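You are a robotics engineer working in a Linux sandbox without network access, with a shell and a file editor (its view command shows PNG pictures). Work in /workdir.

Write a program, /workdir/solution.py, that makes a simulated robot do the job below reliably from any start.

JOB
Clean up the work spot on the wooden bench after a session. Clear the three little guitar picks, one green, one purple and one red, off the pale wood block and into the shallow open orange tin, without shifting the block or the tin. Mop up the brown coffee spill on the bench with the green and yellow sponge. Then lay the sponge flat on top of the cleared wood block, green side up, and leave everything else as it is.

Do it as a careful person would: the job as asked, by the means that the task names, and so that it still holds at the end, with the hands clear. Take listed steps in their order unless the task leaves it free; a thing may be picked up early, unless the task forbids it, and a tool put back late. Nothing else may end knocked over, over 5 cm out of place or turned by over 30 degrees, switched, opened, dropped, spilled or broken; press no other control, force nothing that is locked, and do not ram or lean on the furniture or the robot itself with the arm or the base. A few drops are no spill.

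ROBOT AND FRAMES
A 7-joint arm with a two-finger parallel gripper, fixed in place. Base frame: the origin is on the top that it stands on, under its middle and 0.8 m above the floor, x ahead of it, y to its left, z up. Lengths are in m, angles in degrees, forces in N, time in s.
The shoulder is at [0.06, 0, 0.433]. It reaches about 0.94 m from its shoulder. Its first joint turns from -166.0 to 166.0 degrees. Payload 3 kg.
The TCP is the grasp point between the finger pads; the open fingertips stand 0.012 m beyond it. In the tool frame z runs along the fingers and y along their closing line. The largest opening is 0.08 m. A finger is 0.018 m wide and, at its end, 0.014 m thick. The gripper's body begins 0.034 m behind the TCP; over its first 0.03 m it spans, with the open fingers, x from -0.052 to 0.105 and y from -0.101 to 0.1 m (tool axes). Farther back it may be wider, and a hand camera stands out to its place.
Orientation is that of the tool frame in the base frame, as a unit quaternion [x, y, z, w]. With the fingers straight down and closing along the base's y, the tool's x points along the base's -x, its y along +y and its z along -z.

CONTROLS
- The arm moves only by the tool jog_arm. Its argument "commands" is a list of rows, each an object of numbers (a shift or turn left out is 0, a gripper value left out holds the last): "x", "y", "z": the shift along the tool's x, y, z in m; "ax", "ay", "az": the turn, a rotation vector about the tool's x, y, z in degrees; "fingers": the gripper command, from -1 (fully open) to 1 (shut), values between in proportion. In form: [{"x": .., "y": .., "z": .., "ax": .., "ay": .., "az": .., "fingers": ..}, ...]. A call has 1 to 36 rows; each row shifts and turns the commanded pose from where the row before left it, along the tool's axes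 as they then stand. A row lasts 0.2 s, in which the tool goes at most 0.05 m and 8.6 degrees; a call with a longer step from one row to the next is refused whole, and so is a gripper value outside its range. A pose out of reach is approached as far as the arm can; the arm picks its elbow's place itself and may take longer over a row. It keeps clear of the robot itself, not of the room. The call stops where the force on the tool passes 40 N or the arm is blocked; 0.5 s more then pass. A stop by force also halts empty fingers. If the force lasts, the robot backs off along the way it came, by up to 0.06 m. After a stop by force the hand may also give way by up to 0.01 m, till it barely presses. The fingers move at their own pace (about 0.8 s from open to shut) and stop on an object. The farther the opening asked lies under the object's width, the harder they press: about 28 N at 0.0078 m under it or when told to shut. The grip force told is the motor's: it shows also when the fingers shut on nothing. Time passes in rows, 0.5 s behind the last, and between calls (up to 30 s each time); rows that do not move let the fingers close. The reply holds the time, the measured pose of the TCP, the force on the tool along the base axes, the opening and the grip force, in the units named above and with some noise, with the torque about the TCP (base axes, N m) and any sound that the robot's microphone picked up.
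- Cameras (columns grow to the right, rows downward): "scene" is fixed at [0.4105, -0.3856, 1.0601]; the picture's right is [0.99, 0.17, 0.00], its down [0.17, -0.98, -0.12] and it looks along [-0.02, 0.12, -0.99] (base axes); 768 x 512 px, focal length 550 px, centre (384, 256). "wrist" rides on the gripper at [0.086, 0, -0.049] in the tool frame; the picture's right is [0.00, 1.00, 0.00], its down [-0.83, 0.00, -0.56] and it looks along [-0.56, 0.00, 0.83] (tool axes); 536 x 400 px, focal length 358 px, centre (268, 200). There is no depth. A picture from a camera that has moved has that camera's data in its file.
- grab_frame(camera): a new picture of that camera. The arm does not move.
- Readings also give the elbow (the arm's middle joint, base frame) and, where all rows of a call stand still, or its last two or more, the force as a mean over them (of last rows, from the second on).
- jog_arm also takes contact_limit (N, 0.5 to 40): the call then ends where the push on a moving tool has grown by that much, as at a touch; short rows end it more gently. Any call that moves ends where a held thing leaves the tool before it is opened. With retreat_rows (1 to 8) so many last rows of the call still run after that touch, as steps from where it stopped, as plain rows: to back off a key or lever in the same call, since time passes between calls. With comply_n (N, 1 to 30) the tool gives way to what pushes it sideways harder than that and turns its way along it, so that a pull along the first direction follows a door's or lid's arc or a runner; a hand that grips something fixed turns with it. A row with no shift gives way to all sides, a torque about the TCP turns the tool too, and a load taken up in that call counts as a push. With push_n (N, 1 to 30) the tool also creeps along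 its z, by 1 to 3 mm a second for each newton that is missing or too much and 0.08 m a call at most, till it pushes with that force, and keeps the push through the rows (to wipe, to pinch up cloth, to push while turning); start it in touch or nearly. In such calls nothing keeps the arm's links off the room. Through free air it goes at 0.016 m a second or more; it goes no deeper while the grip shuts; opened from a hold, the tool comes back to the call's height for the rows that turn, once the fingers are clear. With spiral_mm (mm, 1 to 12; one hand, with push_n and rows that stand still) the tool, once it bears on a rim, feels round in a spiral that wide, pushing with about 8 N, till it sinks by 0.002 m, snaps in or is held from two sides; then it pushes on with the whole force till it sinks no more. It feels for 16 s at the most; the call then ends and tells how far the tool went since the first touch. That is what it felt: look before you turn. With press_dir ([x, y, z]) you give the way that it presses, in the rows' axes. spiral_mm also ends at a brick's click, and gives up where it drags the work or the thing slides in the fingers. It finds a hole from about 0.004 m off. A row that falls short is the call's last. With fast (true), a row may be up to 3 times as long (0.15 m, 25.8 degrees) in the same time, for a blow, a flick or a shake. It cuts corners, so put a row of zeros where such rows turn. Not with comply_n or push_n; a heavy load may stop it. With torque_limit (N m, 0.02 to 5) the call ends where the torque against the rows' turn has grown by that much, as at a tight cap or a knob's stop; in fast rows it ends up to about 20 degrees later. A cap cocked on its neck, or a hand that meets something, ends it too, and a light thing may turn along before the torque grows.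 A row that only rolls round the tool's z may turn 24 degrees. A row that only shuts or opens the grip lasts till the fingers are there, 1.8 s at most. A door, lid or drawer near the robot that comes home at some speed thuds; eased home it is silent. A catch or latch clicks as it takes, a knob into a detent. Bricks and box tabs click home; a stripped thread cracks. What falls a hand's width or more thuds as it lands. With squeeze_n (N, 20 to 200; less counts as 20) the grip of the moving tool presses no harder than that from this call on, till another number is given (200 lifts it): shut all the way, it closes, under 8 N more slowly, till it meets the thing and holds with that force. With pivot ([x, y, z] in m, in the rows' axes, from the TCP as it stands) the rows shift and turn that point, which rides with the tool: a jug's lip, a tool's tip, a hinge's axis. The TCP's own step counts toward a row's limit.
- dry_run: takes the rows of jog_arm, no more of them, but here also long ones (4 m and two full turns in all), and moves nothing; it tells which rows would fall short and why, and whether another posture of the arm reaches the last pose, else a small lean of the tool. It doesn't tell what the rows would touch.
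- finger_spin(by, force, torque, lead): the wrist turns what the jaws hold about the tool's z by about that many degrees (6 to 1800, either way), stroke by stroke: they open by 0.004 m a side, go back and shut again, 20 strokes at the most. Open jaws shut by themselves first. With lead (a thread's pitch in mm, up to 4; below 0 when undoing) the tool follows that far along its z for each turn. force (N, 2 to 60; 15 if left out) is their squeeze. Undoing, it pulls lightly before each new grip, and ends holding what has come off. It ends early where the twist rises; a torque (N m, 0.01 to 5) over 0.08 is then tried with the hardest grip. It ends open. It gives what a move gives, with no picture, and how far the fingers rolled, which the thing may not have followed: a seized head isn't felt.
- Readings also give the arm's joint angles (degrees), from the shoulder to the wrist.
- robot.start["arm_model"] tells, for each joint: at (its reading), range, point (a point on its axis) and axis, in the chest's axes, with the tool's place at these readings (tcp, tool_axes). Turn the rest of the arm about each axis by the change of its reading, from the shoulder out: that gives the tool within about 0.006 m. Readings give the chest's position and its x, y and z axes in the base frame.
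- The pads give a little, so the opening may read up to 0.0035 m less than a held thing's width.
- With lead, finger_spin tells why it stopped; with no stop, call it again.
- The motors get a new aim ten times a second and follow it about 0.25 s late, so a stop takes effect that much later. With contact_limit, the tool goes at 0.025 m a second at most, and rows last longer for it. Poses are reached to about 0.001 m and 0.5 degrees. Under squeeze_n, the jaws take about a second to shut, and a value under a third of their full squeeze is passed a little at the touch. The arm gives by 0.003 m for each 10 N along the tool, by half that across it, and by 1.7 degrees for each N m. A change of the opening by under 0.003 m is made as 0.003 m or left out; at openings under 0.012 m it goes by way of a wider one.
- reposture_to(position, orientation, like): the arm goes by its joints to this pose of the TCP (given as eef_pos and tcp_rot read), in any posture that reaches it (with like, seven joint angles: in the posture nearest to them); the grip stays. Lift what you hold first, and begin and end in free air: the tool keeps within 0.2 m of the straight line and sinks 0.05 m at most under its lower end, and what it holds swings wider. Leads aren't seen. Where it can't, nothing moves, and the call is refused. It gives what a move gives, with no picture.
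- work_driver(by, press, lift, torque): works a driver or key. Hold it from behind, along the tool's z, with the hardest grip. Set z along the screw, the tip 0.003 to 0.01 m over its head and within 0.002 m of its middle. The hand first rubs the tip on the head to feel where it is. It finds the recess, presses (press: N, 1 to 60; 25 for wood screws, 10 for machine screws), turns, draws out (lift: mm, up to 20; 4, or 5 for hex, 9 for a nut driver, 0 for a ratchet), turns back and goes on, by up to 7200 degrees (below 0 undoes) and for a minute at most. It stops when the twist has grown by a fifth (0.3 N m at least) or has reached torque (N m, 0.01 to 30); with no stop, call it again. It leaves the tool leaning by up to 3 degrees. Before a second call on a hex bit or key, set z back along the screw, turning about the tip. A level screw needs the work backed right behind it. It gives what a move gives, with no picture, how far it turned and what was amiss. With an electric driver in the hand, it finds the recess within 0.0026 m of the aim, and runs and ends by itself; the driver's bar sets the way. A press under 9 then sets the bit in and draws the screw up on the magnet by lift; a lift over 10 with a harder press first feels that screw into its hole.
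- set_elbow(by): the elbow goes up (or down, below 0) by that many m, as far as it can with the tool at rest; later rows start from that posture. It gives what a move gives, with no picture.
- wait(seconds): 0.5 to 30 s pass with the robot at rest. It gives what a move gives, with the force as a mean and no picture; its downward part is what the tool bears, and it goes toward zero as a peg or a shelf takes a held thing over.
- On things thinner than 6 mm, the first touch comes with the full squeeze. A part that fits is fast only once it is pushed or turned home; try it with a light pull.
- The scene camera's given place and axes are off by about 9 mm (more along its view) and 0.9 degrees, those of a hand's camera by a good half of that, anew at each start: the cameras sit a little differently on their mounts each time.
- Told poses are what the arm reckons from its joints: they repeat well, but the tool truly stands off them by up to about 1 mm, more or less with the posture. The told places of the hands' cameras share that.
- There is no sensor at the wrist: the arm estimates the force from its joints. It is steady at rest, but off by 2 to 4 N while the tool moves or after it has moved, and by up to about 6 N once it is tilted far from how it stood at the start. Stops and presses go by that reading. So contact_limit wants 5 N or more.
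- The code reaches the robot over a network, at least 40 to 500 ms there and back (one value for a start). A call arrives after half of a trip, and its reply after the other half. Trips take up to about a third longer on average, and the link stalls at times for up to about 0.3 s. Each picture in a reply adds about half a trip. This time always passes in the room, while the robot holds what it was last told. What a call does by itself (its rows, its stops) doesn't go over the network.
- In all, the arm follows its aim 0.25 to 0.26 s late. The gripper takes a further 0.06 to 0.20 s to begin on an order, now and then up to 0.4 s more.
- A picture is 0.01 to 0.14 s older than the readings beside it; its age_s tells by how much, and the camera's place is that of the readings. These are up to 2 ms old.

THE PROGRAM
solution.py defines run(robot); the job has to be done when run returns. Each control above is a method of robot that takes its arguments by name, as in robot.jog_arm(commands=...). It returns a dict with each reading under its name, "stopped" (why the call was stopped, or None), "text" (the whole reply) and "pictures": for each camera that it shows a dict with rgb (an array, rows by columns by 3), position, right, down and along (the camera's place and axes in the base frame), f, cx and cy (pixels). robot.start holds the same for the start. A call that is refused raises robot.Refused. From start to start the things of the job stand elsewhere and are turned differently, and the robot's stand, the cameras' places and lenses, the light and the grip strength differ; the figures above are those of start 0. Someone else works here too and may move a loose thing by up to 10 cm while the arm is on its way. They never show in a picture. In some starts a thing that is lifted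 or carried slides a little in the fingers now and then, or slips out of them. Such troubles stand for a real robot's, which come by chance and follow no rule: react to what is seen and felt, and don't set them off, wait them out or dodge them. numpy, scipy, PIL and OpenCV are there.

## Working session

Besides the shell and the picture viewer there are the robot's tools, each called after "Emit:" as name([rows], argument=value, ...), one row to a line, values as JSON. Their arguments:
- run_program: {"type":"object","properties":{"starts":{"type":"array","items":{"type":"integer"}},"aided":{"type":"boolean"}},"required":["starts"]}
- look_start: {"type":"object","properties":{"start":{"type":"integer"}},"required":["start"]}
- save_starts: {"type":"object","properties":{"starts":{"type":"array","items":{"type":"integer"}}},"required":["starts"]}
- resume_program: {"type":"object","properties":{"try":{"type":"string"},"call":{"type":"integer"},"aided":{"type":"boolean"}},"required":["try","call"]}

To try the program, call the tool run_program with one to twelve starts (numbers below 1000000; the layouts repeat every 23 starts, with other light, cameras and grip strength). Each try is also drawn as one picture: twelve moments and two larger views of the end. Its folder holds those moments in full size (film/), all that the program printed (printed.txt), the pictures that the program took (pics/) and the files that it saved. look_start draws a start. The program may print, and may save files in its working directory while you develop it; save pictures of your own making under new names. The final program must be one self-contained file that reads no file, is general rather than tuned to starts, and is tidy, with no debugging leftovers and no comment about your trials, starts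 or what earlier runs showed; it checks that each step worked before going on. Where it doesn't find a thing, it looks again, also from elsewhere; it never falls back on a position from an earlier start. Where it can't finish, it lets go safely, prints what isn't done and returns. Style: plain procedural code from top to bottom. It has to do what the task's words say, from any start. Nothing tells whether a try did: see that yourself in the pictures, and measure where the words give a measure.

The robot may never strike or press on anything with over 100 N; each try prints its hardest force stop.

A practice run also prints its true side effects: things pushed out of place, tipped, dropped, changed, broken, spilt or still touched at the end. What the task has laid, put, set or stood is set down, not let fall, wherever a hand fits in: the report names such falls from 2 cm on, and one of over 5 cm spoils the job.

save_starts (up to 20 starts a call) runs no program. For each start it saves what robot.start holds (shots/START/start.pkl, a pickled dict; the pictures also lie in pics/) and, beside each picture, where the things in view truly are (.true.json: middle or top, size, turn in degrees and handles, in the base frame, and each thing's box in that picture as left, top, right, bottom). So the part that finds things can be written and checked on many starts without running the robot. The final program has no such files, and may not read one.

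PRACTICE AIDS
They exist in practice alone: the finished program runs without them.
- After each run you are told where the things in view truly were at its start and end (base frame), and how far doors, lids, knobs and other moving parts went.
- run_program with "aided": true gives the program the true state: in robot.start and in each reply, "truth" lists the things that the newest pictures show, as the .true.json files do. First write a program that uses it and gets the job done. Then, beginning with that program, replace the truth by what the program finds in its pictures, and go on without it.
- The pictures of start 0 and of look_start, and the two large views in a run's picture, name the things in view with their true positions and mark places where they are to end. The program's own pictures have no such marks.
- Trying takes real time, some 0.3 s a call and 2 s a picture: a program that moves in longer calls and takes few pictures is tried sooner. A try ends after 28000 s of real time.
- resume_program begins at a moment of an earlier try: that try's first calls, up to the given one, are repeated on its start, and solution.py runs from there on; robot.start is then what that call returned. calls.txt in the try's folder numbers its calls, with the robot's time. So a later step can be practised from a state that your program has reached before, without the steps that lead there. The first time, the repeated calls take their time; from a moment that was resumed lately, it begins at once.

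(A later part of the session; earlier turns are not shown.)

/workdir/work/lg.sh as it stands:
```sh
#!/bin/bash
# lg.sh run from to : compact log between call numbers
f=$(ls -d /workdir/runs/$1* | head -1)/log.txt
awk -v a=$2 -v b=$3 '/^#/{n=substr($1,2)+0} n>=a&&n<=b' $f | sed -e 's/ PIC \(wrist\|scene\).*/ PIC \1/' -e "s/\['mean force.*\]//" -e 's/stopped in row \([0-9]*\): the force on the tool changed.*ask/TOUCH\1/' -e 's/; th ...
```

Emit:
run_program(starts=[223,224,225,226,227,228,229,230,231,232,233,234])

```text
start 223: the program ran to its end; ended at 285 s after 188 calls; force stops 0; side effects: none; picture: runs/041_start223/film.png
truly, at the start (base frame, m): guitar pick middle [0.386, -0.205, 0.046], turned -45.0 degrees; orange pick tin middle [0.366, -0.088, 0.01], turned -36.0 degrees; guitar pick middle [0.422, -0.24, 0.046], turned -45.0 degrees; guitar pick middle [0.44, -0.269, 0.046], turned 35.0 degrees; sponge middle [0.51, -0.623, 0.016]; wood block middle [0.423, -0.239, 0.023], turned -45.0 degrees
truly, at the end (base frame, m): sponge middle [0.424, -0.24, 0.061]; wood block middle [0.424, -0.24, 0.023], turned -45.0 degrees; backup drive copy key middle [0.528, -0.058, 0.053], slid to -0.0 (shut 0.0, open 0.002); backup drive erase key middle [0.578, -0.108, 0.053], slid to -0.0 (shut 0.0, open 0.002); egg shaker middle [0.571, -0.359, 0.02], turned -15.0 degrees; rechargeable cell middle [0.277, -0.05, 0.006], turned -45.0 degrees; backup drive middle [0.594, -0.042, 0.025], turned -45.0 degrees; rechargeable cell middle [0.251, -0.024, 0.006], turned -45.0 degrees; metronome tempo weight middle [0.709, -0.349, 0.14], slid to 0.04 (shut 0.0, open 0.075); metronome release switch middle [0.691, -0.366, 0.036],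 turned to -7.0 degrees (shut -7.0, open 7.0); metronome pendulum middle [0.713, -0.345, 0.047], turned to -0.0 degrees (shut -32.0, open 32.0); metronome middle [0.736, -0.322, 0.11], turned -45.0 degrees; mug middle [0.452, 0.184, 0.048], turned -5.0 degrees; metronome winding key middle [0.801, -0.36, 0.04], turned to 0.0 degrees (shut 0.0, open 360.0)
truly, parts that move: metronome tempo weight slides from 0 (shut) to 75 (open) mm: 40 at the start, 40 to 40 on the way, 40 at the end; backup drive erase key slides from 0 (shut) to 2 (open) mm: -0 at the start, -0 to -0 on the way, -0 at the end; backup drive copy key slides from 0 (shut) to 2 (open) mm: -0 at the start, -0 to -0 on the way, -0 at the end; metronome release switch turns from -7 (shut) to 7 (open) degrees: -7 at the start, -7 to -7 on the way, -7 at the end; metronome pendulum turns from -32 (shut) to 32 (open) degrees: -0 at the start, -0 to -0 on the way, -0 at the end; metronome winding key turns from 0 (shut) to 360 (open) degrees: 0 at the start, 0 to 0 on the way, 0 at the end; cell tester test key slides from 0 (shut) to 2 (open) mm: -0 at the start, -0 to -0 on the way, -0 at the end
All done.
t 285.2 cpu 32

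start 224: the program ran to its end; ended at 239 s after 168 calls; force stops 0; side effects: none; picture: runs/041_start224/film.png
truly, at the start (base frame, m): guitar pick middle [0.382, -0.141, 0.046], turned -173.0 degrees; orange pick tin middle [0.634, 0.005, 0.01], turned -144.0 degrees; guitar pick middle [0.343, -0.128, 0.046], turned 180.0 degrees; guitar pick middle [0.313, -0.116, 0.046], turned 7.0 degrees; sponge middle [0.272, 0.069, 0.016]; wood block middle [0.343, -0.13, 0.023], turned 180.0 degrees; rechargeable cell middle [0.58, -0.161, 0.006], turned 180.0 degrees; rechargeable cell middle [0.616, -0.161, 0.006], turned 180.0 degrees; backup drive copy key middle [0.285, -0.332, 0.053], slid to -0.0 (shut 0.0, open 0.002); rechargeable cell middle [0.652, -0.161, 0.006], turned 180.0 degrees; rechargeable cell middle [0.688, -0.161, 0.006], turned 180.0 degrees; backup drive erase key middle [0.215, -0.332, 0.053], slid to -0.0 (shut 0.0, open 0.002); mug middle [0.51, -0.45, 0.048], turned -140.0 degrees; backup drive middle [0.25, -0.39, 0.025], turned 180.0 degrees; cell charger refresh key middle [0.69, -0.366, 0.033], slid to -0.0 (shut 0.0, open 0.002); egg shaker middle [0.153, -0.15, 0.02], turned -150.0 degrees
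truly, at the end (base frame, m): guitar pick middle [0.63, 0.014, 0.005], turned -122.0 degrees; orange pick tin middle [0.634, 0.005, 0.01], turned -144.0 degrees; guitar pick middle [0.621, 0.027, 0.006], turned -166.0 degrees; guitar pick middle [0.645, -0.018, 0.005], turned 12.0 degrees; sponge middle [0.346, -0.128, 0.061]; wood block middle [0.344, -0.13, 0.023], turned -180.0 degrees; egg shaker middle [0.153, -0.15, 0.02], turned -150.0 degrees; metronome tempo weight middle [0.063, -0.255, 0.14], slid to 0.04 (shut 0.0, open 0.075); backup drive middle [0.25, -0.39, 0.025], turned 180.0 degrees; rechargeable cell middle [0.58, -0.161, 0.006], turned 180.0 degrees; metronome release switch middle [0.063, -0.229, 0.036], turned to -7.0 degrees (shut -7.0, open 7.0); metronome pendulum middle [0.063, -0.26, 0.047], turned to -0.0 degrees (shut -32.0, open 32.0); rechargeable cell middle [0.616, -0.161, 0.006], turned 180.0 degrees; metronome middle [0.063, -0.293, 0.11], turned 180.0 degrees; rechargeable cell middle [0.652, -0.161, 0.006], turned 180.0 degrees; mug middle [0.51, -0.45, 0.048], turned -140.0 degrees
truly, parts that move: backup drive copy key slides from 0 (shut) to 2 (open) mm: -0 at the start, -0 to -0 on the way, -0 at the end; backup drive erase key slides from 0 (shut) to 2 (open) mm: -0 at the start, -0 to -0 on the way, -0 at the end; cell charger refresh key slides from 0 (shut) to 2 (open) mm: -0 at the start, -0 to -0 on the way, -0 at the end; metronome tempo weight slides from 0 (shut) to 75 (open) mm: 40 at the start, 40 to 40 on the way, 40 at the end; metronome release switch turns from -7 (shut) to 7 (open) degrees: -7 at the start, -7 to -7 on the way, -7 at the end; metronome pendulum turns from -32 (shut) to 32 (open) degrees: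 -0 at the start, -0 to -0 on the way, -0 at the end; cell tester test key slides from 0 (shut) to 2 (open) mm: -0 at the start, -0 to -0 on the way, -0 at the end; lead tester test key slides from 0 (shut) to 2 (open) mm: -0 at the start, -0 to -0 on the way, -0 at the end
All done.
t 238.9 cpu 28

start 225: the program ran to its end; ended at 593 s after 442 calls; force stops 1, the hardest at 40 N; side effects: none; picture: runs/041_start225/film.png
truly, at the start (base frame, m): guitar pick middle [0.353, 0.143, 0.046], turned -140.0 degrees; orange pick tin middle [0.108, 0.269, 0.01], turned 39.0 degrees; guitar pick middle [0.382, 0.128, 0.046], turned 0.0 degrees; guitar pick middle [0.408, 0.127, 0.046], turned -109.0 degrees; sponge middle [0.61, 0.037, 0.016]; wood block middle [0.382, 0.13, 0.023], turned 0.0 degrees; egg shaker middle [0.572, 0.15, 0.02], turned 30.0 degrees; metronome tempo weight middle [0.662, 0.255, 0.14], slid to 0.04 (shut 0.0, open 0.075)
truly, at the end (base frame, m): guitar pick middle [0.045, 0.45, 0.001], turned 26.0 degrees; orange pick tin middle [0.108, 0.269, 0.01], turned 39.0 degrees; guitar pick middle [0.096, 0.275, 0.006], turned 163.0 degrees; guitar pick middle [0.112, 0.278, 0.005], turned -16.0 degrees; sponge middle [0.383, 0.13, 0.061]; wood block middle [0.382, 0.13, 0.023], turned 0.0 degrees; backup drive copy key middle [0.365, 0.332, 0.053], slid to -0.0 (shut 0.0, open 0.002); backup drive erase key middle [0.435, 0.332, 0.053], slid to -0.0 (shut 0.0, open 0.002); egg shaker middle [0.572, 0.15, 0.02], turned 30.0 degrees; rechargeable cell middle [0.145, 0.161, 0.006], turned 0.0 degrees; backup drive middle [0.4, 0.39, 0.025], turned 0.0 degrees; metronome tempo weight middle [0.662, 0.255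, 0.14], slid to 0.04 (shut 0.0, open 0.075); metronome release switch middle [0.662, 0.229, 0.036], turned to -7.0 degrees (shut -7.0, open 7.0); metronome pendulum middle [0.662, 0.26, 0.047], turned to -0.0 degrees (shut -32.0, open 32.0); metronome middle [0.662, 0.293, 0.11], turned 0.0 degrees; mug middle [0.14, 0.45, 0.048], turned 40.0 degrees
truly, parts that move: metronome tempo weight slides from 0 (shut) to 75 (open) mm: 40 at the start, 40 to 40 on the way, 40 at the end; backup drive copy key slides from 0 (shut) to 2 (open) mm: -0 at the start, -0 to -0 on the way, -0 at the end; backup drive erase key slides from 0 (shut) to 2 (open) mm: -0 at the start, -0 to -0 on the way, -0 at the end; metronome release switch turns from -7 (shut) to 7 (open) degrees: -7 at the start, -7 to -7 on the way, -7 at the end; metronome pendulum turns from -32 (shut) to 32 (open) degrees: -0 at the start, -0 to -0 on the way, -0 at the end; cell charger refresh key slides from 0 (shut) to 2 (open) mm: -0 at the start, -0 to -0 on the way, -0 at the end; lead tester test key slides from 0 (shut) to 2 (open) mm: -0 at the start, -0 to -0 on the way, -0 at the end; cell tester test key slides from 0 (shut) to 2 (open) mm: -0 at the start, -0 to -0 on the way, -0 at the end
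Not done, or not seen to be: putting all picks into the tin.
t 592.7 cpu 56

start 226: the program ran to its end; ended at 299 s after 207 calls; force stops 0; side effects: none; picture: runs/041_start226/film.png
truly, at the start (base frame, m): guitar pick middle [0.39, 0.123, 0.046], turned -107.0 degrees; orange pick tin middle [0.282, 0.124, 0.01], turned 175.0 degrees; guitar pick middle [0.43, 0.128, 0.046], turned 0.0 degrees; guitar pick middle [0.461, 0.118, 0.046], turned 173.0 degrees; sponge middle [0.712, 0.015, 0.016]; wood block middle [0.43, 0.13, 0.023], turned 0.0 degrees
truly, at the end (base frame, m): sponge middle [0.433, 0.13, 0.061]; wood block middle [0.432, 0.131, 0.023], turned 0.0 degrees; backup drive copy key middle [0.415, 0.332, 0.053], slid to -0.0 (shut 0.0, open 0.002); backup drive erase key middle [0.485, 0.332, 0.053], slid to -0.0 (shut 0.0, open 0.002); egg shaker middle [0.62, 0.15, 0.02], turned 30.0 degrees; backup drive middle [0.45, 0.39, 0.025], turned 0.0 degrees; metronome tempo weight middle [0.71, 0.255, 0.14], slid to 0.04 (shut 0.0, open 0.075); rechargeable cell middle [0.121, 0.161, 0.006], turned 0.0 degrees; metronome release switch middle [0.71, 0.229, 0.036], turned to -7.0 degrees (shut -7.0, open 7.0); metronome pendulum middle [0.71, 0.26, 0.047], turned to -0.0 degrees (shut -32.0, open 32.0); metronome middle [0.71, 0.293, 0.11], turned 0.0 degrees; mug middle [0.19, 0.45, 0.048], turned 40.0 degrees; metronome winding key middle [0.783, 0.312, 0.04], turned to 0.0 degrees (shut 0.0, open 360.0)
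truly, parts that move: metronome tempo weight slides from 0 (shut) to 75 (open) mm: 40 at the start, 40 to 40 on the way, 40 at the end; backup drive copy key slides from 0 (shut) to 2 (open) mm: -0 at the start, -0 to -0 on the way, -0 at the end; backup drive erase key slides from 0 (shut) to 2 (open) mm: -0 at the start, -0 to -0 on the way, -0 at the end; metronome release switch turns from -7 (shut) to 7 (open) degrees: -7 at the start, -7 to -7 on the way, -7 at the end; metronome pendulum turns from -32 (shut) to 32 (open) degrees: -0 at the start, -0 to -0 on the way, -0 at the end; cell charger refresh key slides from 0 (shut) to 2 (open) mm: -0 at the start, -0 to -0 on the way, -0 at the end; metronome winding key turns from 0 (shut) to 360 (open) degrees: 0 at the start, 0 to 0 on the way, 0 at the end
All done.
t 298.5 cpu 35

start 227: the program ran to its end; ended at 276 s after 183 calls; force stops 0; side effects: none; picture: runs/041_start227/film.png
truly, at the start (base frame, m): guitar pick middle [0.395, 0.124, 0.046], turned -94.0 degrees; orange pick tin middle [0.262, 0.267, 0.01], turned -159.0 degrees; guitar pick middle [0.443, 0.128, 0.046], turned 0.0 degrees; guitar pick middle [0.504, 0.141, 0.046], turned 151.0 degrees; sponge middle [0.417, -0.052, 0.016]; wood block middle [0.443, 0.13, 0.023], turned 0.0 degrees; backup drive erase key middle [0.485, 0.332, 0.053], slid to -0.0 (shut 0.0, open 0.002); backup drive copy key middle [0.415, 0.332, 0.053], slid to -0.0 (shut 0.0, open 0.002); metronome tempo weight middle [0.723, 0.255, 0.14], slid to 0.04 (shut 0.0, open 0.075); backup drive middle [0.45, 0.39, 0.025], turned 0.0 degrees; metronome middle [0.723, 0.293, 0.11], turned 0.0 degrees; egg shaker middle [0.633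, 0.15, 0.02], turned 30.0 degrees; metronome pendulum middle [0.723, 0.26, 0.047], turned to -0.0 degrees (shut -32.0, open 32.0); metronome release switch middle [0.723, 0.229, 0.036], turned to -7.0 degrees (shut -7.0, open 7.0); backup drive cord middle [0.492, 0.573, 0.034]; rechargeable cell middle [0.206, 0.161, 0.006], turned 0.0 degrees
truly, at the end (base frame, m): sponge middle [0.445, 0.131, 0.061]; wood block middle [0.445, 0.131, 0.023], turned 0.0 degrees; backup drive copy key middle [0.415, 0.332, 0.053], slid to -0.0 (shut 0.0, open 0.002); backup drive erase key middle [0.485, 0.332, 0.053], slid to -0.0 (shut 0.0, open 0.002); egg shaker middle [0.633, 0.15, 0.02], turned 30.0 degrees; backup drive middle [0.45, 0.39, 0.025], turned 0.0 degrees; metronome release switch middle [0.723, 0.229, 0.036], turned to -7.0 degrees (shut -7.0, open 7.0); metronome pendulum middle [0.723, 0.26, 0.047], turned to -0.0 degrees (shut -32.0, open 32.0); metronome middle [0.723, 0.293, 0.11], turned 0.0 degrees; mug middle [0.19, 0.45, 0.048], turned 40.0 degrees
truly, parts that move: backup drive erase key slides from 0 (shut) to 2 (open) mm: -0 at the start, -0 to -0 on the way, -0 at the end; backup drive copy key slides from 0 (shut) to 2 (open) mm: -0 at the start, -0 to -0 on the way, -0 at the end; metronome tempo weight slides from 0 (shut) to 75 (open) mm: 40 at the start, 40 to 40 on the way, 40 at the end; metronome pendulum turns from -32 (shut) to 32 (open) degrees: -0 at the start, -0 to -0 on the way, -0 at the end; metronome release switch turns from -7 (shut) to 7 (open) degrees: -7 at the start, -7 to -7 on the way, -7 at the end; cell charger refresh key slides from 0 (shut) to 2 (open) mm: -0 at the start, -0 to -0 on the way, -0 at the end
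All done.
t 275.6 cpu 28

start 228: the program ran to its end; ended at 239 s after 173 calls; force stops 0; side effects: none; picture: runs/041_start228/film.png
truly, at the start (base frame, m): guitar pick middle [0.41, 0.115, 0.046], turned 86.0 degrees; orange pick tin middle [0.415, 0.234, 0.01], turned -59.0 degrees; guitar pick middle [0.458, 0.128, 0.046], turned 0.0 degrees; guitar pick middle [0.491, 0.126, 0.046], turned 130.0 degrees; sponge middle [0.705, -0.085, 0.016]; wood block middle [0.458, 0.13, 0.023], turned 0.0 degrees; backup drive erase key middle [0.485, 0.332, 0.053], slid to -0.0 (shut 0.0, open 0.002); backup drive copy key middle [0.415, 0.332, 0.053], slid to -0.0 (shut 0.0, open 0.002); backup drive middle [0.45, 0.39, 0.025], turned 0.0 degrees; metronome tempo weight middle [0.738, 0.255, 0.14], slid to 0.04 (shut 0.0, open 0.075); metronome middle [0.738, 0.293, 0.11], turned 0.0 degrees; backup drive cord middle [0.492, 0.573, 0.034]; egg shaker middle [0.648, 0.15, 0.02], turned 30.0 degrees; metronome pendulum middle [0.738, 0.26, 0.047], turned to -0.0 degrees (shut -32.0, open 32.0); rechargeable cell middle [0.221, 0.16, 0.006], turned 0.0 degrees; rechargeable cell middle [0.185, 0.16, 0.006], turned 0.0 degrees
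truly, at the end (base frame, m): guitar pick middle [0.418, 0.223, 0.005], turned 24.0 degrees; orange pick tin middle [0.415, 0.234, 0.01], turned -59.0 degrees; guitar pick middle [0.414, 0.222, 0.008], turned 22.0 degrees; guitar pick middle [0.419, 0.236, 0.006], turned -157.0 degrees; sponge middle [0.458, 0.13, 0.061]; wood block middle [0.458, 0.13, 0.023], turned 0.0 degrees; backup drive copy key middle [0.415, 0.332, 0.053], slid to -0.0 (shut 0.0, open 0.002); backup drive erase key middle [0.485, 0.332, 0.053], slid to -0.0 (shut 0.0, open 0.002); egg shaker middle [0.648, 0.15, 0.02], turned 30.0 degrees; backup drive middle [0.45, 0.39, 0.025], turned 0.0 degrees; metronome release switch middle [0.738, 0.229, 0.036], turned to -7.0 degrees (shut -7.0, open 7.0); metronome pendulum middle [0.738, 0.26, 0.047], turned to -0.0 degrees (shut -32.0, open 32.0); metronome middle [0.738, 0.293, 0.11], turned 0.0 degrees; mug middle [0.19, 0.45, 0.048], turned 40.0 degrees
truly, parts that move: backup drive erase key slides from 0 (shut) to 2 (open) mm: -0 at the start, -0 to -0 on the way, -0 at the end; backup drive copy key slides from 0 (shut) to 2 (open) mm: -0 at the start, -0 to -0 on the way, -0 at the end; metronome tempo weight slides from 0 (shut) to 75 (open) mm: 40 at the start, 40 to 40 on the way, 40 at the end; metronome pendulum turns from -32 (shut) to 32 (open) degrees: -0 at the start, -0 to -0 on the way, -0 at the end; metronome release switch turns from -7 (shut) to 7 (open) degrees: -7 at the start, -7 to -7 on the way, -7 at the end
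All done.
t 239.2 cpu 30

start 229: the program ran to its end; ended at 345 s after 251 calls; force stops 0; side effects: none; picture: runs/041_start229/film.png
truly, at the start (base frame, m): guitar pick middle [0.58, 0.104, 0.046], turned -29.0 degrees; orange pick tin middle [0.622, -0.031, 0.01], turned 43.0 degrees; guitar pick middle [0.6, 0.089, 0.046], turned 0.0 degrees; guitar pick middle [0.643, 0.078, 0.046], turned 128.0 degrees; sponge middle [0.92, 0.054, 0.016]; wood block middle [0.6, 0.091, 0.023], turned 0.0 degrees; backup drive copy key middle [0.615, 0.332, 0.053], slid to -0.0 (shut 0.0, open 0.002); backup drive erase key middle [0.685, 0.332, 0.053], slid to -0.0 (shut 0.0, open 0.002); backup drive middle [0.65, 0.39, 0.025], turned 0.0 degrees; rechargeable cell middle [0.363, 0.122, 0.006], turned 0.0 degrees; rechargeable cell middle [0.327, 0.122, 0.006], turned 0.0 degrees; rechargeable cell middle [0.291, 0.122, 0.006], turned 0.0 degrees; rechargeable cell middle [0.255, 0.122, 0.006], turned 0.0 degrees; cell charger refresh key middle [0.21, 0.366, 0.033], slid to -0.0 (shut 0.0, open 0.002); egg shaker middle [0.79, 0.111, 0.02], turned 30.0 degrees; metronome tempo weight middle [0.88, 0.216, 0.14], slid to 0.04 (shut 0.0, open 0.075)
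truly, at the end (base frame, m): guitar pick middle [0.633, -0.032, 0.006], turned -28.0 degrees; orange pick tin middle [0.622, -0.031, 0.01], turned 43.0 degrees; guitar pick middle [0.636, -0.043, 0.005], turned -159.0 degrees; guitar pick middle [0.62, -0.022, 0.005], turned 125.0 degrees; sponge middle [0.6, 0.09, 0.061]; wood block middle [0.601, 0.09, 0.023], turned 0.0 degrees; egg shaker middle [0.79, 0.111, 0.02], turned 30.0 degrees; backup drive copy key middle [0.615, 0.332, 0.053], slid to -0.0 (shut 0.0, open 0.002); rechargeable cell middle [0.363, 0.122, 0.006], turned 0.0 degrees; backup drive erase key middle [0.685, 0.332, 0.053], slid to -0.0 (shut 0.0, open 0.002); rechargeable cell middle [0.327, 0.122, 0.006], turned 0.0 degrees; metronome tempo weight middle [0.88, 0.216, 0.14], slid to 0.04 (shut 0.0, open 0.075); rechargeable cell middle [0.291, 0.122, 0.006], turned 0.0 degrees; backup drive middle [0.65, 0.39, 0.025], turned 0.0 degrees; metronome release switch middle [0.88, 0.19, 0.036], turned to -7.0 degrees (shut -7.0, open 7.0); metronome pendulum middle [0.88, 0.221, 0.047], turned to -0.0 degrees (shut -32.0, open 32.0)
truly, parts that move: backup drive copy key slides from 0 (shut) to 2 (open) mm: -0 at the start, -0 to -0 on the way, -0 at the end; backup drive erase key slides from 0 (shut) to 2 (open) mm: -0 at the start, -0 to -0 on the way, -0 at the end; cell charger refresh key slides from 0 (shut) to 2 (open) mm: -0 at the start, -0 to -0 on the way, -0 at the end; metronome tempo weight slides from 0 (shut) to 75 (open) mm: 40 at the start, 40 to 40 on the way, 40 at the end; metronome release switch turns from -7 (shut) to 7 (open) degrees: -7 at the start, -7 to -7 on the way, -7 at the end; metronome pendulum turns from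 -32 (shut) to 32 (open) degrees: -0 at the start, -0 to -0 on the way, -0 at the end; metronome winding key turns from 0 (shut) to 360 (open) degrees: 0 at the start, 0 to 0 on the way, 0 at the end
All done.
t 345.2 cpu 42

start 230: the program ran to its end; ended at 343 s after 204 calls; force stops 0; side effects: none; picture: runs/041_start230/film.png
truly, at the start (base frame, m): guitar pick middle [0.433, -0.195, 0.046], turned -140.0 degrees; orange pick tin middle [0.309, -0.17, 0.01], turned 140.0 degrees; guitar pick middle [0.463, -0.244, 0.046], turned -45.0 degrees; guitar pick middle [0.499, -0.279, 0.046], turned -45.0 degrees; sponge middle [0.66, -0.528, 0.016]; wood block middle [0.465, -0.242, 0.023], turned -45.0 degrees; CD case middle [0.607, 0.152, 0.543], turned -45.0 degrees; CD case middle [0.612, 0.141, 0.543], turned -45.0 degrees; mug middle [0.523, 0.113, 0.048], turned -5.0 degrees; CD case middle [0.622, 0.135, 0.543], turned -45.0 degrees; CD case middle [0.629, 0.127, 0.543], turned -45.0 degrees; CD case middle [0.636, 0.118, 0.543], turned -45.0 degrees; CD case middle [0.647, 0.113, 0.543], turned -45.0 degrees; CD case middle [0.653, 0.104, 0.543], turned -45.0 degrees; CD case middle [0.661, 0.096, 0.543], turned -45.0 degrees; CD case middle [0.668, 0.087, 0.543], turned -45.0 degrees
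truly, at the end (base frame, m): guitar pick middle [0.293, -0.185, 0.005], turned 163.0 degrees; orange pick tin middle [0.309, -0.17, 0.01], turned 140.0 degrees; guitar pick middle [0.322, -0.18, 0.006], turned 16.0 degrees; guitar pick middle [0.309, -0.171, 0.005], turned -18.0 degrees; sponge middle [0.466, -0.243, 0.061]; wood block middle [0.465, -0.242, 0.023], turned -45.0 degrees; backup drive copy key middle [0.599, -0.129, 0.053], slid to -0.0 (shut 0.0, open 0.002); backup drive erase key middle [0.648, -0.179, 0.053], slid to -0.0 (shut 0.0, open 0.002); egg shaker middle [0.613, -0.362, 0.02], turned -15.0 degrees; backup drive middle [0.665, -0.113, 0.025], turned -45.0 degrees; metronome tempo weight middle [0.751, -0.352, 0.14], slid to 0.04 (shut 0.0, open 0.075); metronome release switch middle [0.733, -0.37, 0.036], turned to -7.0 degrees (shut -7.0, open 7.0); metronome pendulum middle [0.755, -0.348, 0.047], turned to -0.0 degrees (shut -32.0, open 32.0); metronome middle [0.778, -0.325, 0.11], turned -45.0 degrees
truly, parts that move: backup drive copy key slides from 0 (shut) to 2 (open) mm: -0 at the start, -0 to -0 on the way, -0 at the end; backup drive erase key slides from 0 (shut) to 2 (open) mm: -0 at the start, -0 to -0 on the way, -0 at the end; metronome tempo weight slides from 0 (shut) to 75 (open) mm: 40 at the start, 40 to 40 on the way, 40 at the end; metronome release switch turns from -7 (shut) to 7 (open) degrees: -7 at the start, -7 to -7 on the way, -7 at the end; metronome pendulum turns from -32 (shut) to 32 (open) degrees: -0 at the start, -0 to -0 on the way, -0 at the end
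All done.
t 343.1 cpu 37

start 231: the program ran to its end; ended at 283 s after 206 calls; force stops 0; side effects: none; picture: runs/041_start231/film.png
truly, at the start (base frame, m): guitar pick middle [0.387, 0.117, 0.046], turned -139.0 degrees; orange pick tin middle [0.3, 0.278, 0.01], turned 113.0 degrees; guitar pick middle [0.444, 0.128, 0.046], turned 0.0 degrees; guitar pick middle [0.488, 0.14, 0.046], turned -168.0 degrees; sponge middle [0.725, 0.025, 0.016]; wood block middle [0.444, 0.13, 0.023], turned 0.0 degrees
truly, at the end (base frame, m): guitar pick middle [0.29, 0.278, 0.005], turned 135.0 degrees; orange pick tin middle [0.3, 0.278, 0.01], turned 113.0 degrees; guitar pick middle [0.292, 0.272, 0.006], turned 90.0 degrees; guitar pick middle [0.318, 0.288, 0.005], turned -90.0 degrees; sponge middle [0.445, 0.132, 0.061]; wood block middle [0.446, 0.131, 0.023], turned 0.0 degrees; backup drive copy key middle [0.415, 0.332, 0.053], slid to -0.0 (shut 0.0, open 0.002); backup drive erase key middle [0.485, 0.332, 0.053], slid to -0.0 (shut 0.0, open 0.002); egg shaker middle [0.634, 0.15, 0.02], turned 30.0 degrees; backup drive middle [0.45, 0.39, 0.025], turned 0.0 degrees; metronome tempo weight middle [0.724, 0.255, 0.14], slid to 0.04 (shut 0.0, open 0.075); metronome release switch middle [0.724, 0.229, 0.036], turned to -7.0 degrees (shut -7.0, open 7.0); metronome pendulum middle [0.724, 0.26, 0.047], turned to -0.0 degrees (shut -32.0, open 32.0); metronome middle [0.724, 0.293, 0.11], turned 0.0 degrees; mug middle [0.19, 0.45, 0.048], turned 40.0 degrees
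truly, parts that move: metronome tempo weight slides from 0 (shut) to 75 (open) mm: 40 at the start, 40 to 40 on the way, 40 at the end; backup drive erase key slides from 0 (shut) to 2 (open) mm: -0 at the start, -0 to -0 on the way, -0 at the end; backup drive copy key slides from 0 (shut) to 2 (open) mm: -0 at the start, -0 to -0 on the way, -0 at the end; metronome release switch turns from -7 (shut) to 7 (open) degrees: -7 at the start, -7 to -7 on the way, -7 at the end; metronome pendulum turns from -32 (shut) to 32 (open) degrees: -0 at the start, -0 to -0 on the way, -0 at the end; cell charger refresh key slides from 0 (shut) to 2 (open) mm: -0 at the start, -0 to -0 on the way, -0 at the end
All done.
t 283.2 cpu 29

start 232: the program ran to its end; ended at 363 s after 213 calls; force stops 0; side effects: none; picture: runs/041_start232/film.png
truly, at the start (base frame, m): guitar pick middle [0.667, 0.103, 0.046], turned -175.0 degrees; orange pick tin middle [0.508, 0.278, 0.01], turned -140.0 degrees; guitar pick middle [0.7, 0.099, 0.046], turned 0.0 degrees; guitar pick middle [0.738, 0.119, 0.046], turned 180.0 degrees; sponge middle [0.881, -0.01, 0.016]; wood block middle [0.7, 0.101, 0.023], turned 0.0 degrees; steel bookend middle [0.369, 0.54, 0.541], turned 0.0 degrees; mug middle [0.49, 0.45, 0.048], turned 40.0 degrees; CD case middle [0.422, 0.535, 0.543], turned 0.0 degrees; CD case middle [0.411, 0.539, 0.543], turned 0.0 degrees; CD case middle [0.4, 0.54, 0.543], turned 0.0 degrees; CD case middle [0.444, 0.537, 0.543], turned 0.0 degrees; CD case middle [0.433, 0.54, 0.543], turned 0.0 degrees; CD case middle [0.456, 0.534, 0.543], turned 0.0 degrees; CD case middle [0.467, 0.534, 0.543], turned 0.0 degrees; CD case middle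 [0.478, 0.534, 0.543], turned 0.0 degrees
truly, at the end (base frame, m): guitar pick middle [0.519, 0.288, 0.005], turned -126.0 degrees; orange pick tin middle [0.508, 0.278, 0.01], turned -140.0 degrees; guitar pick middle [0.521, 0.264, 0.005], turned 61.0 degrees; guitar pick middle [0.489, 0.279, 0.005], turned 150.0 degrees; sponge middle [0.699, 0.101, 0.061]; wood block middle [0.7, 0.101, 0.023], turned 0.0 degrees; backup drive copy key middle [0.715, 0.332, 0.053], slid to -0.0 (shut 0.0, open 0.002); egg shaker middle [0.89, 0.121, 0.02], turned 30.0 degrees; rechargeable cell middle [0.463, 0.132, 0.006], turned 0.0 degrees; backup drive erase key middle [0.785, 0.332, 0.053], slid to -0.0 (shut 0.0, open 0.002); rechargeable cell middle [0.427, 0.132, 0.006], turned 0.0 degrees; metronome tempo weight middle [0.98, 0.226, 0.14], slid to 0.04 (shut 0.0, open 0.075); rechargeable cell middle [0.391, 0.132, 0.006], turned 0.0 degrees; backup drive middle [0.75, 0.39, 0.025], turned 0.0 degrees; metronome release switch middle [0.98, 0.2, 0.036], turned to -7.0 degrees (shut -7.0, open 7.0); metronome pendulum middle [0.98, 0.231, 0.047], turned to -0.0 degrees (shut -32.0, open 32.0)
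truly, parts that move: backup drive copy key slides from 0 (shut) to 2 (open) mm: -0 at the start, -0 to -0 on the way, -0 at the end; cell tester test key slides from 0 (shut) to 2 (open) mm: -0 at the start, -0 to -0 on the way, -0 at the end; backup drive erase key slides from 0 (shut) to 2 (open) mm: -0 at the start, -0 to -0 on the way, -0 at the end; metronome tempo weight slides from 0 (shut) to 75 (open) mm: 40 at the start, 40 to 40 on the way, 40 at the end; metronome pendulum turns from -32 (shut) to 32 (open) degrees: -0 at the start, -0 to -0 on the way, -0 at the end; metronome release switch turns from -7 (shut) to 7 (open) degrees: -7 at the start, -7 to -7 on the way, -7 at the end; cell charger refresh key slides from 0 (shut) to 2 (open) mm: -0 at the start, -0 to -0 on the way, -0 at the end
All done.
t 362.4 cpu 36

start 233: the program ran to its end; ended at 268 s after 179 calls; force stops 0; side effects: none; picture: runs/041_start233/film.png
truly, at the start (base frame, m): guitar pick middle [0.266, 0.447, 0.046], turned 45.0 degrees; orange pick tin middle [0.18, 0.27, 0.01], turned -123.0 degrees; guitar pick middle [0.301, 0.482, 0.046], turned 45.0 degrees; guitar pick middle [0.314, 0.513, 0.046], turned -170.0 degrees; sponge middle [0.489, 0.517, 0.016]; wood block middle [0.3, 0.484, 0.023], turned 45.0 degrees; rechargeable cell middle [0.111, 0.338, 0.006], turned 45.0 degrees; rechargeable cell middle [0.085, 0.312, 0.006], turned 45.0 degrees; rechargeable cell middle [0.06, 0.287, 0.006], turned 45.0 degrees; egg shaker middle [0.42, 0.632, 0.02], turned 75.0 degrees; rechargeable cell middle [0.034, 0.261, 0.006], turned 45.0 degrees
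truly, at the end (base frame, m): guitar pick middle [0.19, 0.28, 0.005], turned 169.0 degrees; orange pick tin middle [0.18, 0.27, 0.01], turned -123.0 degrees; guitar pick middle [0.186, 0.262, 0.006], turned 109.0 degrees; guitar pick middle [0.165, 0.265, 0.005], turned 167.0 degrees; sponge middle [0.301, 0.487, 0.061]; wood block middle [0.3, 0.485, 0.023], turned 45.0 degrees; backup drive copy key middle [0.13, 0.599, 0.053], slid to -0.0 (shut 0.0, open 0.002); backup drive erase key middle [0.179, 0.648, 0.053], slid to -0.0 (shut 0.0, open 0.002); egg shaker middle [0.42, 0.632, 0.02], turned 75.0 degrees; rechargeable cell middle [0.111, 0.338, 0.006], turned 45.0 degrees; backup drive middle [0.113, 0.665, 0.025], turned 45.0 degrees; rechargeable cell middle [0.085, 0.312, 0.006], turned 45.0 degrees; metronome tempo weight middle [0.41, 0.77, 0.14], slid to 0.04 (shut 0.0, open 0.075); rechargeable cell middle [0.06, 0.287, 0.006], turned 45.0 degrees; metronome release switch middle [0.428, 0.752, 0.036], turned to -7.0 degrees (shut -7.0, open 7.0); metronome pendulum middle [0.406, 0.774, 0.047], turned to -0.0 degrees (shut -32.0, open 32.0)
truly, parts that move: backup drive copy key slides from 0 (shut) to 2 (open) mm: -0 at the start, -0 to -0 on the way, -0 at the end; backup drive erase key slides from 0 (shut) to 2 (open) mm: -0 at the start, -0 to -0 on the way, -0 at the end; metronome tempo weight slides from 0 (shut) to 75 (open) mm: 40 at the start, 40 to 40 on the way, 40 at the end; metronome release switch turns from -7 (shut) to 7 (open) degrees: -7 at the start, -7 to -7 on the way, -7 at the end; metronome pendulum turns from -32 (shut) to 32 (open) degrees: -0 at the start, -0 to -0 on the way, -0 at the end; cell tester test key slides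 from 0 (shut) to 2 (open) mm: -0 at the start, -0 to -0 on the way, -0 at the end
All done.
t 268.0 cpu 31

start 234: the program ran to its end; ended at 641 s after 401 calls; force stops 0; side effects: none; picture: runs/041_start234/film.png
truly, at the start (base frame, m): guitar pick middle [0.463, 0.138, 0.046], turned 117.0 degrees; orange pick tin middle [0.21, 0.308, 0.01], turned 153.0 degrees; guitar pick middle [0.49, 0.128, 0.046], turned 0.0 degrees; guitar pick middle [0.427, 0.142, 0.046], turned -59.0 degrees; sponge middle [0.654, -0.057, 0.016]; wood block middle [0.49, 0.13, 0.023], turned 0.0 degrees; mug middle [0.19, 0.45, 0.048], turned 40.0 degrees; backup drive copy key middle [0.415, 0.332, 0.053], slid to -0.0 (shut 0.0, open 0.002); rechargeable cell middle [0.217, 0.16, 0.006], turned 0.0 degrees; rechargeable cell middle [0.181, 0.16, 0.006], turned 0.0 degrees; rechargeable cell middle [0.253, 0.16, 0.006], turned 0.0 degrees; rechargeable cell middle [0.145, 0.16, 0.006], turned 0.0 degrees; CD case middle [0.2, 0.533, 0.543], turned 0.0 degrees; CD case middle [0.233, 0.533, 0.543], turned 0.0 degrees; CD case middle [0.211, 0.536, 0.543], turned 0.0 degrees; CD case middle [0.178, 0.534, 0.543], turned 0.0 degrees
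truly, at the end (base frame, m): sponge middle [0.491, 0.13, 0.061]; wood block middle [0.49, 0.13, 0.023], turned 0.0 degrees; backup drive erase key middle [0.485, 0.332, 0.053], slid to -0.0 (shut 0.0, open 0.002); backup drive copy key middle [0.415, 0.332, 0.053], slid to -0.0 (shut 0.0, open 0.002); egg shaker middle [0.68, 0.15, 0.02], turned 30.0 degrees; backup drive middle [0.45, 0.39, 0.025], turned 0.0 degrees; metronome tempo weight middle [0.77, 0.255, 0.14], slid to 0.04 (shut 0.0, open 0.075); metronome release switch middle [0.77, 0.229, 0.036], turned to -7.0 degrees (shut -7.0, open 7.0); metronome pendulum middle [0.77, 0.26, 0.047], turned to -0.0 degrees (shut -32.0, open 32.0); metronome middle [0.77, 0.293, 0.11], turned 0.0 degrees; rechargeable cell middle [0.145, 0.16, 0.006], turned 0.0 degrees
truly, parts that move: backup drive copy key slides from 0 (shut) to 2 (open) mm: -0 at the start, -0 to -0 on the way, -0 at the end; backup drive erase key slides from 0 (shut) to 2 (open) mm: -0 at the start, -0 to -0 on the way, -0 at the end; metronome tempo weight slides from 0 (shut) to 75 (open) mm: 40 at the start, 40 to 40 on the way, 40 at the end; metronome release switch turns from -7 (shut) to 7 (open) degrees: -7 at the start, -7 to -7 on the way, -7 at the end; metronome pendulum turns from -32 (shut) to 32 (open) degrees: -0 at the start, -0 to -0 on the way, -0 at the end; cell charger refresh key slides from 0 (shut) to 2 (open) mm: -0 at the start, -0 to -0 on the way, -0 at the end; metronome winding key turns from 0 (shut) to 360 (open) degrees: 0 at the start, 0 to 0 on the way, 0 at the end
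Not done, or not seen to be: mopping up the spill.
t 641.2 cpu 49
```

```bash
cd /workdir/work; python3 slips2.py 041; f=../runs/041_start225/log.txt; grep -n "force on the tool passed\|40 N\|left the tool\|blocked" $f | cut -c1-200; grep -n ">> " $f | tr '\n' ' ' | cut -c1-1500
```

```text
041_start225 pick#2 after 12s z0.12 grip 17.0, -24 mm outside tin, call 106 jog_
12 runs; carry s/pick 15.2; share of carry high over tin 0.15
128:#82 jog_ 1  t115.9 [0.3552, 0.139, 0.0588] y-27 p0 F [-0.6, -1.1, 2.5] op 0.0273 g 0.0 q [26, 32, -2, 160, -5, -12, -124] stopped in row 1: the force on the tool passed its limit at 40 N (the   ['
165:#106 jog_ 6  t147.1 [0.0993, 0.2927, 0.1192] y98 p0 F [-0.8, 0.9, -0.4] op 0.0191 g 0.0 q [82, 15, 2, 170, 3, -6, -198] stopped in row 5: the held thing left the tool; the commanded pose is   ['he
529:#399 jog_ 1  t516.4 [0.6101, 0.0369, 0.0243] y205 p-12 F [0.9, -0.3, 2.7] op 0.0335 g 9.9 q [-4, 49, 7, 124, 4, -4, -29] stopped in row 1: the held thing left the tool; the commanded pose is   ['m
1:>> survey 44:>> clear_picks 59:>> hover_over_pick 72:>> take_pick 79:>> put_pick 111:>> hover_over_pick 124:>> take_pick 138:>> hover_over_pick 148:>> take_pick 155:>> put_pick 176:>> hover_over_pick 190:>> take_pick 197:>> put_pick 233:>> tin_shows_all_picks 265:>> search_picks 266:>> find_block 499:>> mop_spill 514:>> take_sponge 521:>> grasp_sponge 534:>> wipe 557:>> lay_sponge 558:>> find_block 572:>> set_sponge_down 587:>> let_go 
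```

```bash
cd /workdir/work; f=../runs/041_start234/log.txt; grep -n "see_stain\|see_spill\|>> wipe\|plan_wipe" $f | cut -c1-200; python3 summ.py 041
```

```text
42:  = see_spill  -> {xy:[0.2985,-0.048],yaw:48.13,length:0.08405,cut:False,z:0} (0.1s)
46:  = see_spill  -> {xy:[0.2997,-0.0458],yaw:33.65,length:0.08605,cut:False,z:0} (0.1s)
224:  = see_spill  -> {xy:[0.2996,-0.05],yaw:51.8,length:0.08712,cut:False,z:0} (0.1s)
225:  = plan_wipe [arr(401, 2),0] -> [arr(13, 6),4.398] (1.2s)
226:  = plan_wipe [arr(401, 2),15] -> [arr(13, 6),0.2202] (0.5s)
227:  = plan_wipe [arr(401, 2),25] -> [arr(13, 6),0.5324] (0.2s)
228:  = plan_wipe [arr(401, 2),-12] -> [arr(13, 6),0.2916] (0.6s)
246:  = plan_wipe [arr(401, 2),-12] -> [arr(13, 6),0.4858] (0.5s)
247:>> wipe
271:  = see_stain  -> 0 clean 0.39 shown 0.39
277:  = see_stain  -> 0 clean 0.48 shown 0.48
280:  = see_stain  -> 0 clean 0.72 shown 0.72
285:  = see_stain  -> 0 clean 0.39 shown 0.39
290:  = see_stain  -> 0 clean 0.66 shown 0.66
305:  = plan_wipe [arr(401, 2),0] -> [arr(13, 6),4.403] (1.0s)
306:  = plan_wipe [arr(401, 2),15] -> [arr(13, 6),0.3882] (0.6s)
307:  = plan_wipe [arr(401, 2),25] -> [arr(13, 6),0.7003] (0.3s)
308:  = plan_wipe [arr(401, 2),-12] -> [arr(13, 6),0.1257] (0.7s)
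325:  = plan_wipe [arr(401, 2),-12] -> [arr(13, 6),0.1271] (0.6s)
326:>> wipe
345:  = see_stain  -> 0 clean 0.38 shown 0.38
351:  = see_stain  -> 0 clean 0.48 shown 0.48
354:  = see_stain  -> 0 clean 0.71 shown 0.71
359:  = see_stain  -> 0 clean 0.40 shown 0.40
365:  = see_stain  -> 0 clean 0.65 shown 0.65
380:  = plan_wipe [arr(401, 2),0] -> [arr(13, 6),4.402] (1.2s)
381:  = plan_wipe [arr(401, 2),15] -> [arr(13, 6),0.3871] (0.4s)
382:  = plan_wipe [arr(401, 2),25] -> [arr(13, 6),0.6993] (0.2s)
383:  = plan_wipe [arr(401, 2),-12] -> [arr(13, 6),0.1248] (0.6s)
400:  = plan_wipe [arr(401, 2),-12] -> [arr(13, 6),0.1252] (0.6s)
401:>> wipe
420:  = see_stain  -> 0 clean 0.39 shown 0.39
425:  = see_stain  -> 0 clean 0.48 shown 0.48
428:  = see_stain  -> 0 clean 0.72 shown 0.72
435:  = see_stain  -> 0 clean 0.42 shown 0.42
440:  = see_stain  -> 0 clean 0.66 shown 0.66
455:  = plan_wipe [arr(401, 2),0] -> [arr(13, 6),4.402] (1.0s)
456:  = plan_wipe [arr(401, 2),15] -> [arr(13, 6),0.3872] (0.4s)
457:  = plan_wipe [arr(401, 2),25] -> [arr(13, 6),0.6994] (0.3s)
458:  = plan_wipe [arr(401, 2),-12] -> [arr(13, 6),0.1247] (0.6s)
475:  = plan_wipe [arr(401, 2),-12] -> [arr(13, 6),0.1254] (0.4s)
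476:>> wipe
495:  = see_stain  -> 0 clean 0.38 shown 0.38
500:  = see_stain  -> 0 clean 0.47 shown 0.47
503:  = see_stain  -> 0 clean 0.72 shown 0.72
508:  = see_stain  -> 0 clean 0.42 shown 0.42
513:  = see_stain  -> 0 clean 0.65 shown 0.65
041_start223 (12.0) h P h P h P notin@104 notin@131 G W c.56/.56 c.81/.81 B (11.1) D wz0.019
041_start224 (11.0) h P h P h P notin@120 G W c.75/.75 c.82/.82 B (13.4) D wz0.020
041_start225 (13.0) h P h P h P slip@106 <heard: thud>@106 h P COUNT SEARCH B (13.2) REF@236 notin@388 G shift@399 W c.71/.71 c.97/.97 B (13.1) D wz0.020
041_start226 (11.8) h P notin@47 h P notin@79 h P notin@116 nospi@140 nospi@143 notin@147 G W c.56/.56 c.95/.95 B (13.3) D wz0.019
041_start227 (12.1) h P h P h P notin@130 G shift@137 W c.45/.45 c.00/.00 B (13.0) D wz0.019
041_start228 (12.7) h P h P h P notin@113 G W c.53/.53 c.85/.85 c.98/.98 B (13.1) D wz0.019
041_start229 (10.5) h P h P h P h P h P h P notin@164 SHIFT G SHIFT G shift@191 shift@192 G W c.80/.80 c.86/.86 B (13.0) D wz0.020
041_start230 (10.7) h P h P h P notin@105 notin@137 SHIFT G shift@151 G W c.82/.82 c.73/.73 B (12.7) D wz0.021
041_start231 (12.9) h P h P h P notin@112 notin@143 G W c.48/.48 c.84/.84 c.96/.96 B (13.1) D wz0.018
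041_start232 (9.8) h P h P h P h P notin@122 notin@150 SHIFT G shift@159 G W c.66/.66 c.70/.70 B (12.6) D wz0.021
041_start233 (11.5) h P h P h P notin@130 G W c.76/.76 c.86/.86 B (10.8) D wz0.019
041_start234 (12.3) h P h P h P notin@116 notin@145 G W c.39/.39 c.48/.48 c.72/.72 c.39/.39 c.66/.66 D G W c.38/.38 c.48/.48 c.71/.71 c.40/.40 c.65/.65 D G W c.39/.39 c.48/.48 c.72/.72 c.42/.42 c.66/.66 D G W c.38/.38 c.47/.47 c.72/.72 c.42/.42 c.65/.65 D B (12.5) G D wz0.020
```

```bash
cd /workdir/work; ./lg.sh 041_start225 72 108 190 | grep -v "= pinch"; grep "^#82 " ../runs/041_start225/log.txt | cut -c1-700; grep "REFUSED" ../runs/041_start225/log.txt
```

```text
#72 PIC wrist
  = loose_picks  -> [{yaw:-0.2261,z:0.045,mf:0.1808,colour:purple,on_wood:True,xy:[0.381,0.1311]},{yaw:220.2,z:0.045,mf:0.1853,colour:green,on_wood:True,xy:[0.3543,0.1412]}]
>> hover_over_pick
#73 1  t103.5 [0.3776,0.1108,0.1646] y262 p-0 F [0.1,-1.1,0.6] op 0.0796 g 0.0 q [18,5,1,166,0,8,-63]   
#74 repo 0  t104.5 [0.3752,0.1137,0.1648] y-90 p-0 F [1.4,-1.0,-0.3] op 0.0796 g 0.0 q [17,5,2,167,-1,8,-70]   
#75 repo 0  t106.0 [0.3654,0.1268,0.1647] y-58 p0 F [1.6,0.0,-1.1] op 0.0796 g 0.0 q [20,5,2,167,-1,8,-98]   
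#76 repo 0  t107.5 [0.3548,0.1388,0.1647] y-27 p0 F [1.3,-1.9,0.3] op 0.0796 g 0.1 q [22,4,3,168,-1,7,-127]   
#77 2  t108.5 [0.3551,0.139,0.1074] y-27 p-0 F [-0.2,-1.3,-0.2] op 0.0796 g 0.1 q [25,20,-1,164,-5,-4,-124]   
#78 PIC wrist
  = loose_picks  -> [{yaw:0.4592,z:0.045,mf:0.1443,colour:purple,on_wood:True,xy:[0.3807,0.1315]},{yaw:220.1,z:0.045,mf:0.1733,colour:green,on_wood:True,xy:[0.3543,0.1417]}]
  = hover_over_pick  -> {yaw:220.1,z:0.045,mf:0.1733,colour:green,on_wood:True,xy:[0.3543,0.1417],pinch:[0.3549,0.1394,0.0573,333.1271,0.0,0.0],width:0.02439}
>> take_pick
#79 1  t111.0 [0.3548,0.1389,0.1075] y-27 p0 F [0.0,-1.3,-0.1] op 0.0312 g 0.0 q [25,20,-1,165,-5,-4,-124]   
#80 3  t112.2 [0.3553,0.1394,0.0642] y-27 p-0 F [-0.9,-1.1,1.1] op 0.0312 g 0.1 q [26,30,-2,161,-5,-11,-124]   
#81 12  cont t114.9 [0.3549,0.1392,0.0572] y-27 p0 F [-1.2,-1.3,0.4] op 0.0312 g 0.1 q [26,32,-2,160,-5,-12,-124] TOUCH10  
#82 1  t115.9 [0.3552,0.139,0.0588] y-27 p0 F [-0.6,-1.1,2.5] op 0.0273 g 0.0 q [26,32,-2,160,-5,-12,-124] stopped in row 1: the force on the tool passed its limit at 40 N (the   
#83 1  t116.8 [0.3551,0.1391,0.0612] y-27 p0 F [-1.0,-1.9,-1.0] op 0.0273 g 0.0 q [26,31,-2,160,-5,-12,-124]   
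#84 1  t117.8 [0.3551,0.1391,0.0611] y-27 p0 F [-0.8,-1.9,-1.0] op 0.0312 g 0.2 q [26,31,-2,160,-5,-12,-124]   
#85 2  t118.8 [0.3545,0.1389,0.0912] y-27 p0 F [-0.6,-0.8,-1.7] op 0.0312 g 0.1 q [26,24,-2,163,-6,-7,-123]   
  = take_pick  -> None
#86 1  t120.0 [0.3546,0.1389,0.0911] y-27 p0 F [-0.6,-0.8,-1.6] op 0.08 g 0.0 q [26,24,-2,163,-6,-7,-123]   
#87 2  t121.2 [0.3545,0.1385,0.1653] y-27 p0 F [1.1,-0.1,-0.1] op 0.08 g 0.1 q [18,4,6,168,-4,7,-125]   
#88 repo 0  t122.2 [0.3978,0.1204,0.1648] y-30 p0 F [-1.0,-0.8,-0.7] op 0.08 g 0.1 q [15,8,4,162,-3,10,-128]   
#89 PIC wrist
  = loose_picks  -> [{yaw:220,z:0.045,mf:0.2135,colour:green,on_wood:True,xy:[0.3562,0.1357]}]
>> hover_over_pick
#90 repo 0  t125.1 [0.3845,0.126,0.1649] y-45 p0 F [-0.1,-0.1,-0.4] op 0.08 g 0.1 q [18,6,2,164,-2,9,-112]   
#91 repo 0  t126.7 [0.3584,0.1343,0.1648] y-73 p0 F [0.8,-1.1,-0.9] op 0.08 g 0.1 q [25,4,-1,168,0,7,-82]   
#92 2  t127.7 [0.3577,0.1348,0.1074] y-73 p0 F [-0.1,0.1,0.2] op 0.08 g 0.0 q [25,20,0,164,-1,-4,-82]   
#93 PIC wrist
  = loose_picks  -> [{yaw:220.7,z:0.045,mf:0.1571,colour:green,on_wood:True,xy:[0.3558,0.1361]}]
  = hover_over_pick  -> {yaw:220.7,z:0.045,mf:0.1571,colour:green,on_wood:True,xy:[0.3558,0.1361],pinch:[0.3579,0.1351,0.0573,287.6538,0.0,0.0],width:0.02439}
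>> take_pick
#94 1  t129.7 [0.3579,0.1347,0.1072] y-73 p0 F [0.2,0.2,0.2] op 0.0316 g 0.1 q [25,20,0,164,-1,-4,-82]   
#95 3  t130.9 [0.3579,0.1356,0.064] y-72 p-0 F [1.1,0.4,0.7] op 0.0316 g 0.0 q [24,30,0,160,-2,-10,-82]   
#96 12  cont t133.5 [0.3578,0.135,0.0573] y-72 p0 F [1.3,-0.7,0.8] op 0.0316 g 0.1 q [25,32,-1,160,-1,-12,-82] TOUCH9e  
#97 1  t134.7 [0.3578,0.135,0.0574] y-72 p0 F [1.7,-0.5,0.3] op 0.0238 g 17.0 q [25,32,-1,160,-1,-12,-82]   
#98 2  t135.7 [0.3581,0.135,0.0878] y-72 p0 F [1.4,-0.1,-1.3] op 0.0238 g 17.2 q [25,24,-1,163,-2,-7,-82]   
  = take_pick  -> None
>> put_pick
  = plan_release  -> [0.0979,0.2814,0.0183,457.564,0.0,0.0]
  = plan_entry  -> [0.0979,0.2814,0.06,457.564,0.0,0.0]
#99 5  t137.9 [0.3571,0.1343,0.2627] y-72 p0 F [-0.5,-1.1,-0.8] op 0.0238 g 17.4 q [23,-20,2,169,1,30,-84]   
#100 repo 0  t139.0 [0.3435,0.1613,0.2623] y-57 p-0 F [0.5,0.4,0.0] op 0.0238 g 16.9 q [29,-20,1,169,1,30,-94]   
#101 repo 0  t140.3 [0.3073,0.2089,0.2633] y-26 p-0 F [1.3,-1.0,-0.3] op 0.0238 g 17.1 q [40,-20,0,170,1,31,-114]   
#102 repo 0  t141.6 [0.2641,0.2491,0.2629] y5 p0 F [-0.9,-0.5,0.1] op 0.0238 g 17.2 q [51,-20,0,170,0,30,-134]   
#103 repo 0  t142.9 [0.2138,0.2804,0.2626] y36 p0 F [-0.3,-1.1,0.9] op 0.0238 g 17.1 q [62,-21,-1,170,0,30,-155]   
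#104 repo 0  t144.2 [0.1591,0.3022,0.2623] y67 p0 F [0.6,-1.4,-1.3] op 0.0238 g 17.3 q [73,-21,-1,170,-1,30,-174]   
#105 repo 0  t145.5 [0.1023,0.3133,0.263] y97 p-0 F [-0.3,0.2,-0.8] op 0.023 g 15.9 q [84,-22,-2,171,-2,31,-194]   
#106 6  t147.1 [0.0993,0.2927,0.1192] y98 p0 F [-0.8,0.9,-0.4] op 0.0191 g 0.0 q [82,15,2,170,3,-6,-198] stopped in row 5: the held thing left the tool]
#107 2  t148.1 [0.0976,0.2813,0.06] y97 p0 F [0.9,-0.9,1.1] op 0.0222 g 0.1 q [86,32,-5,166,-8,-18,-188]   
  = put_pick  -> None
#108 1  t149.6 [0.0977,0.2809,0.0599] y97 p0 F [0.8,-0.8,0.9] op 0.08 g 0.0 q [86,32,-5,166,-8,-18,-188]   
#82 jog_ 1  t115.9 [0.3552, 0.139, 0.0588] y-27 p0 F [-0.6, -1.1, 2.5] op 0.0273 g 0.0 q [26, 32, -2, 160, -5, -12, -124] stopped in row 1: the force on the tool passed its limit at 40 N (the   ['mean force: [-1.59, -1.66, 2.21]']
REFUSED reposture_to it found no way there; nothing moved
```

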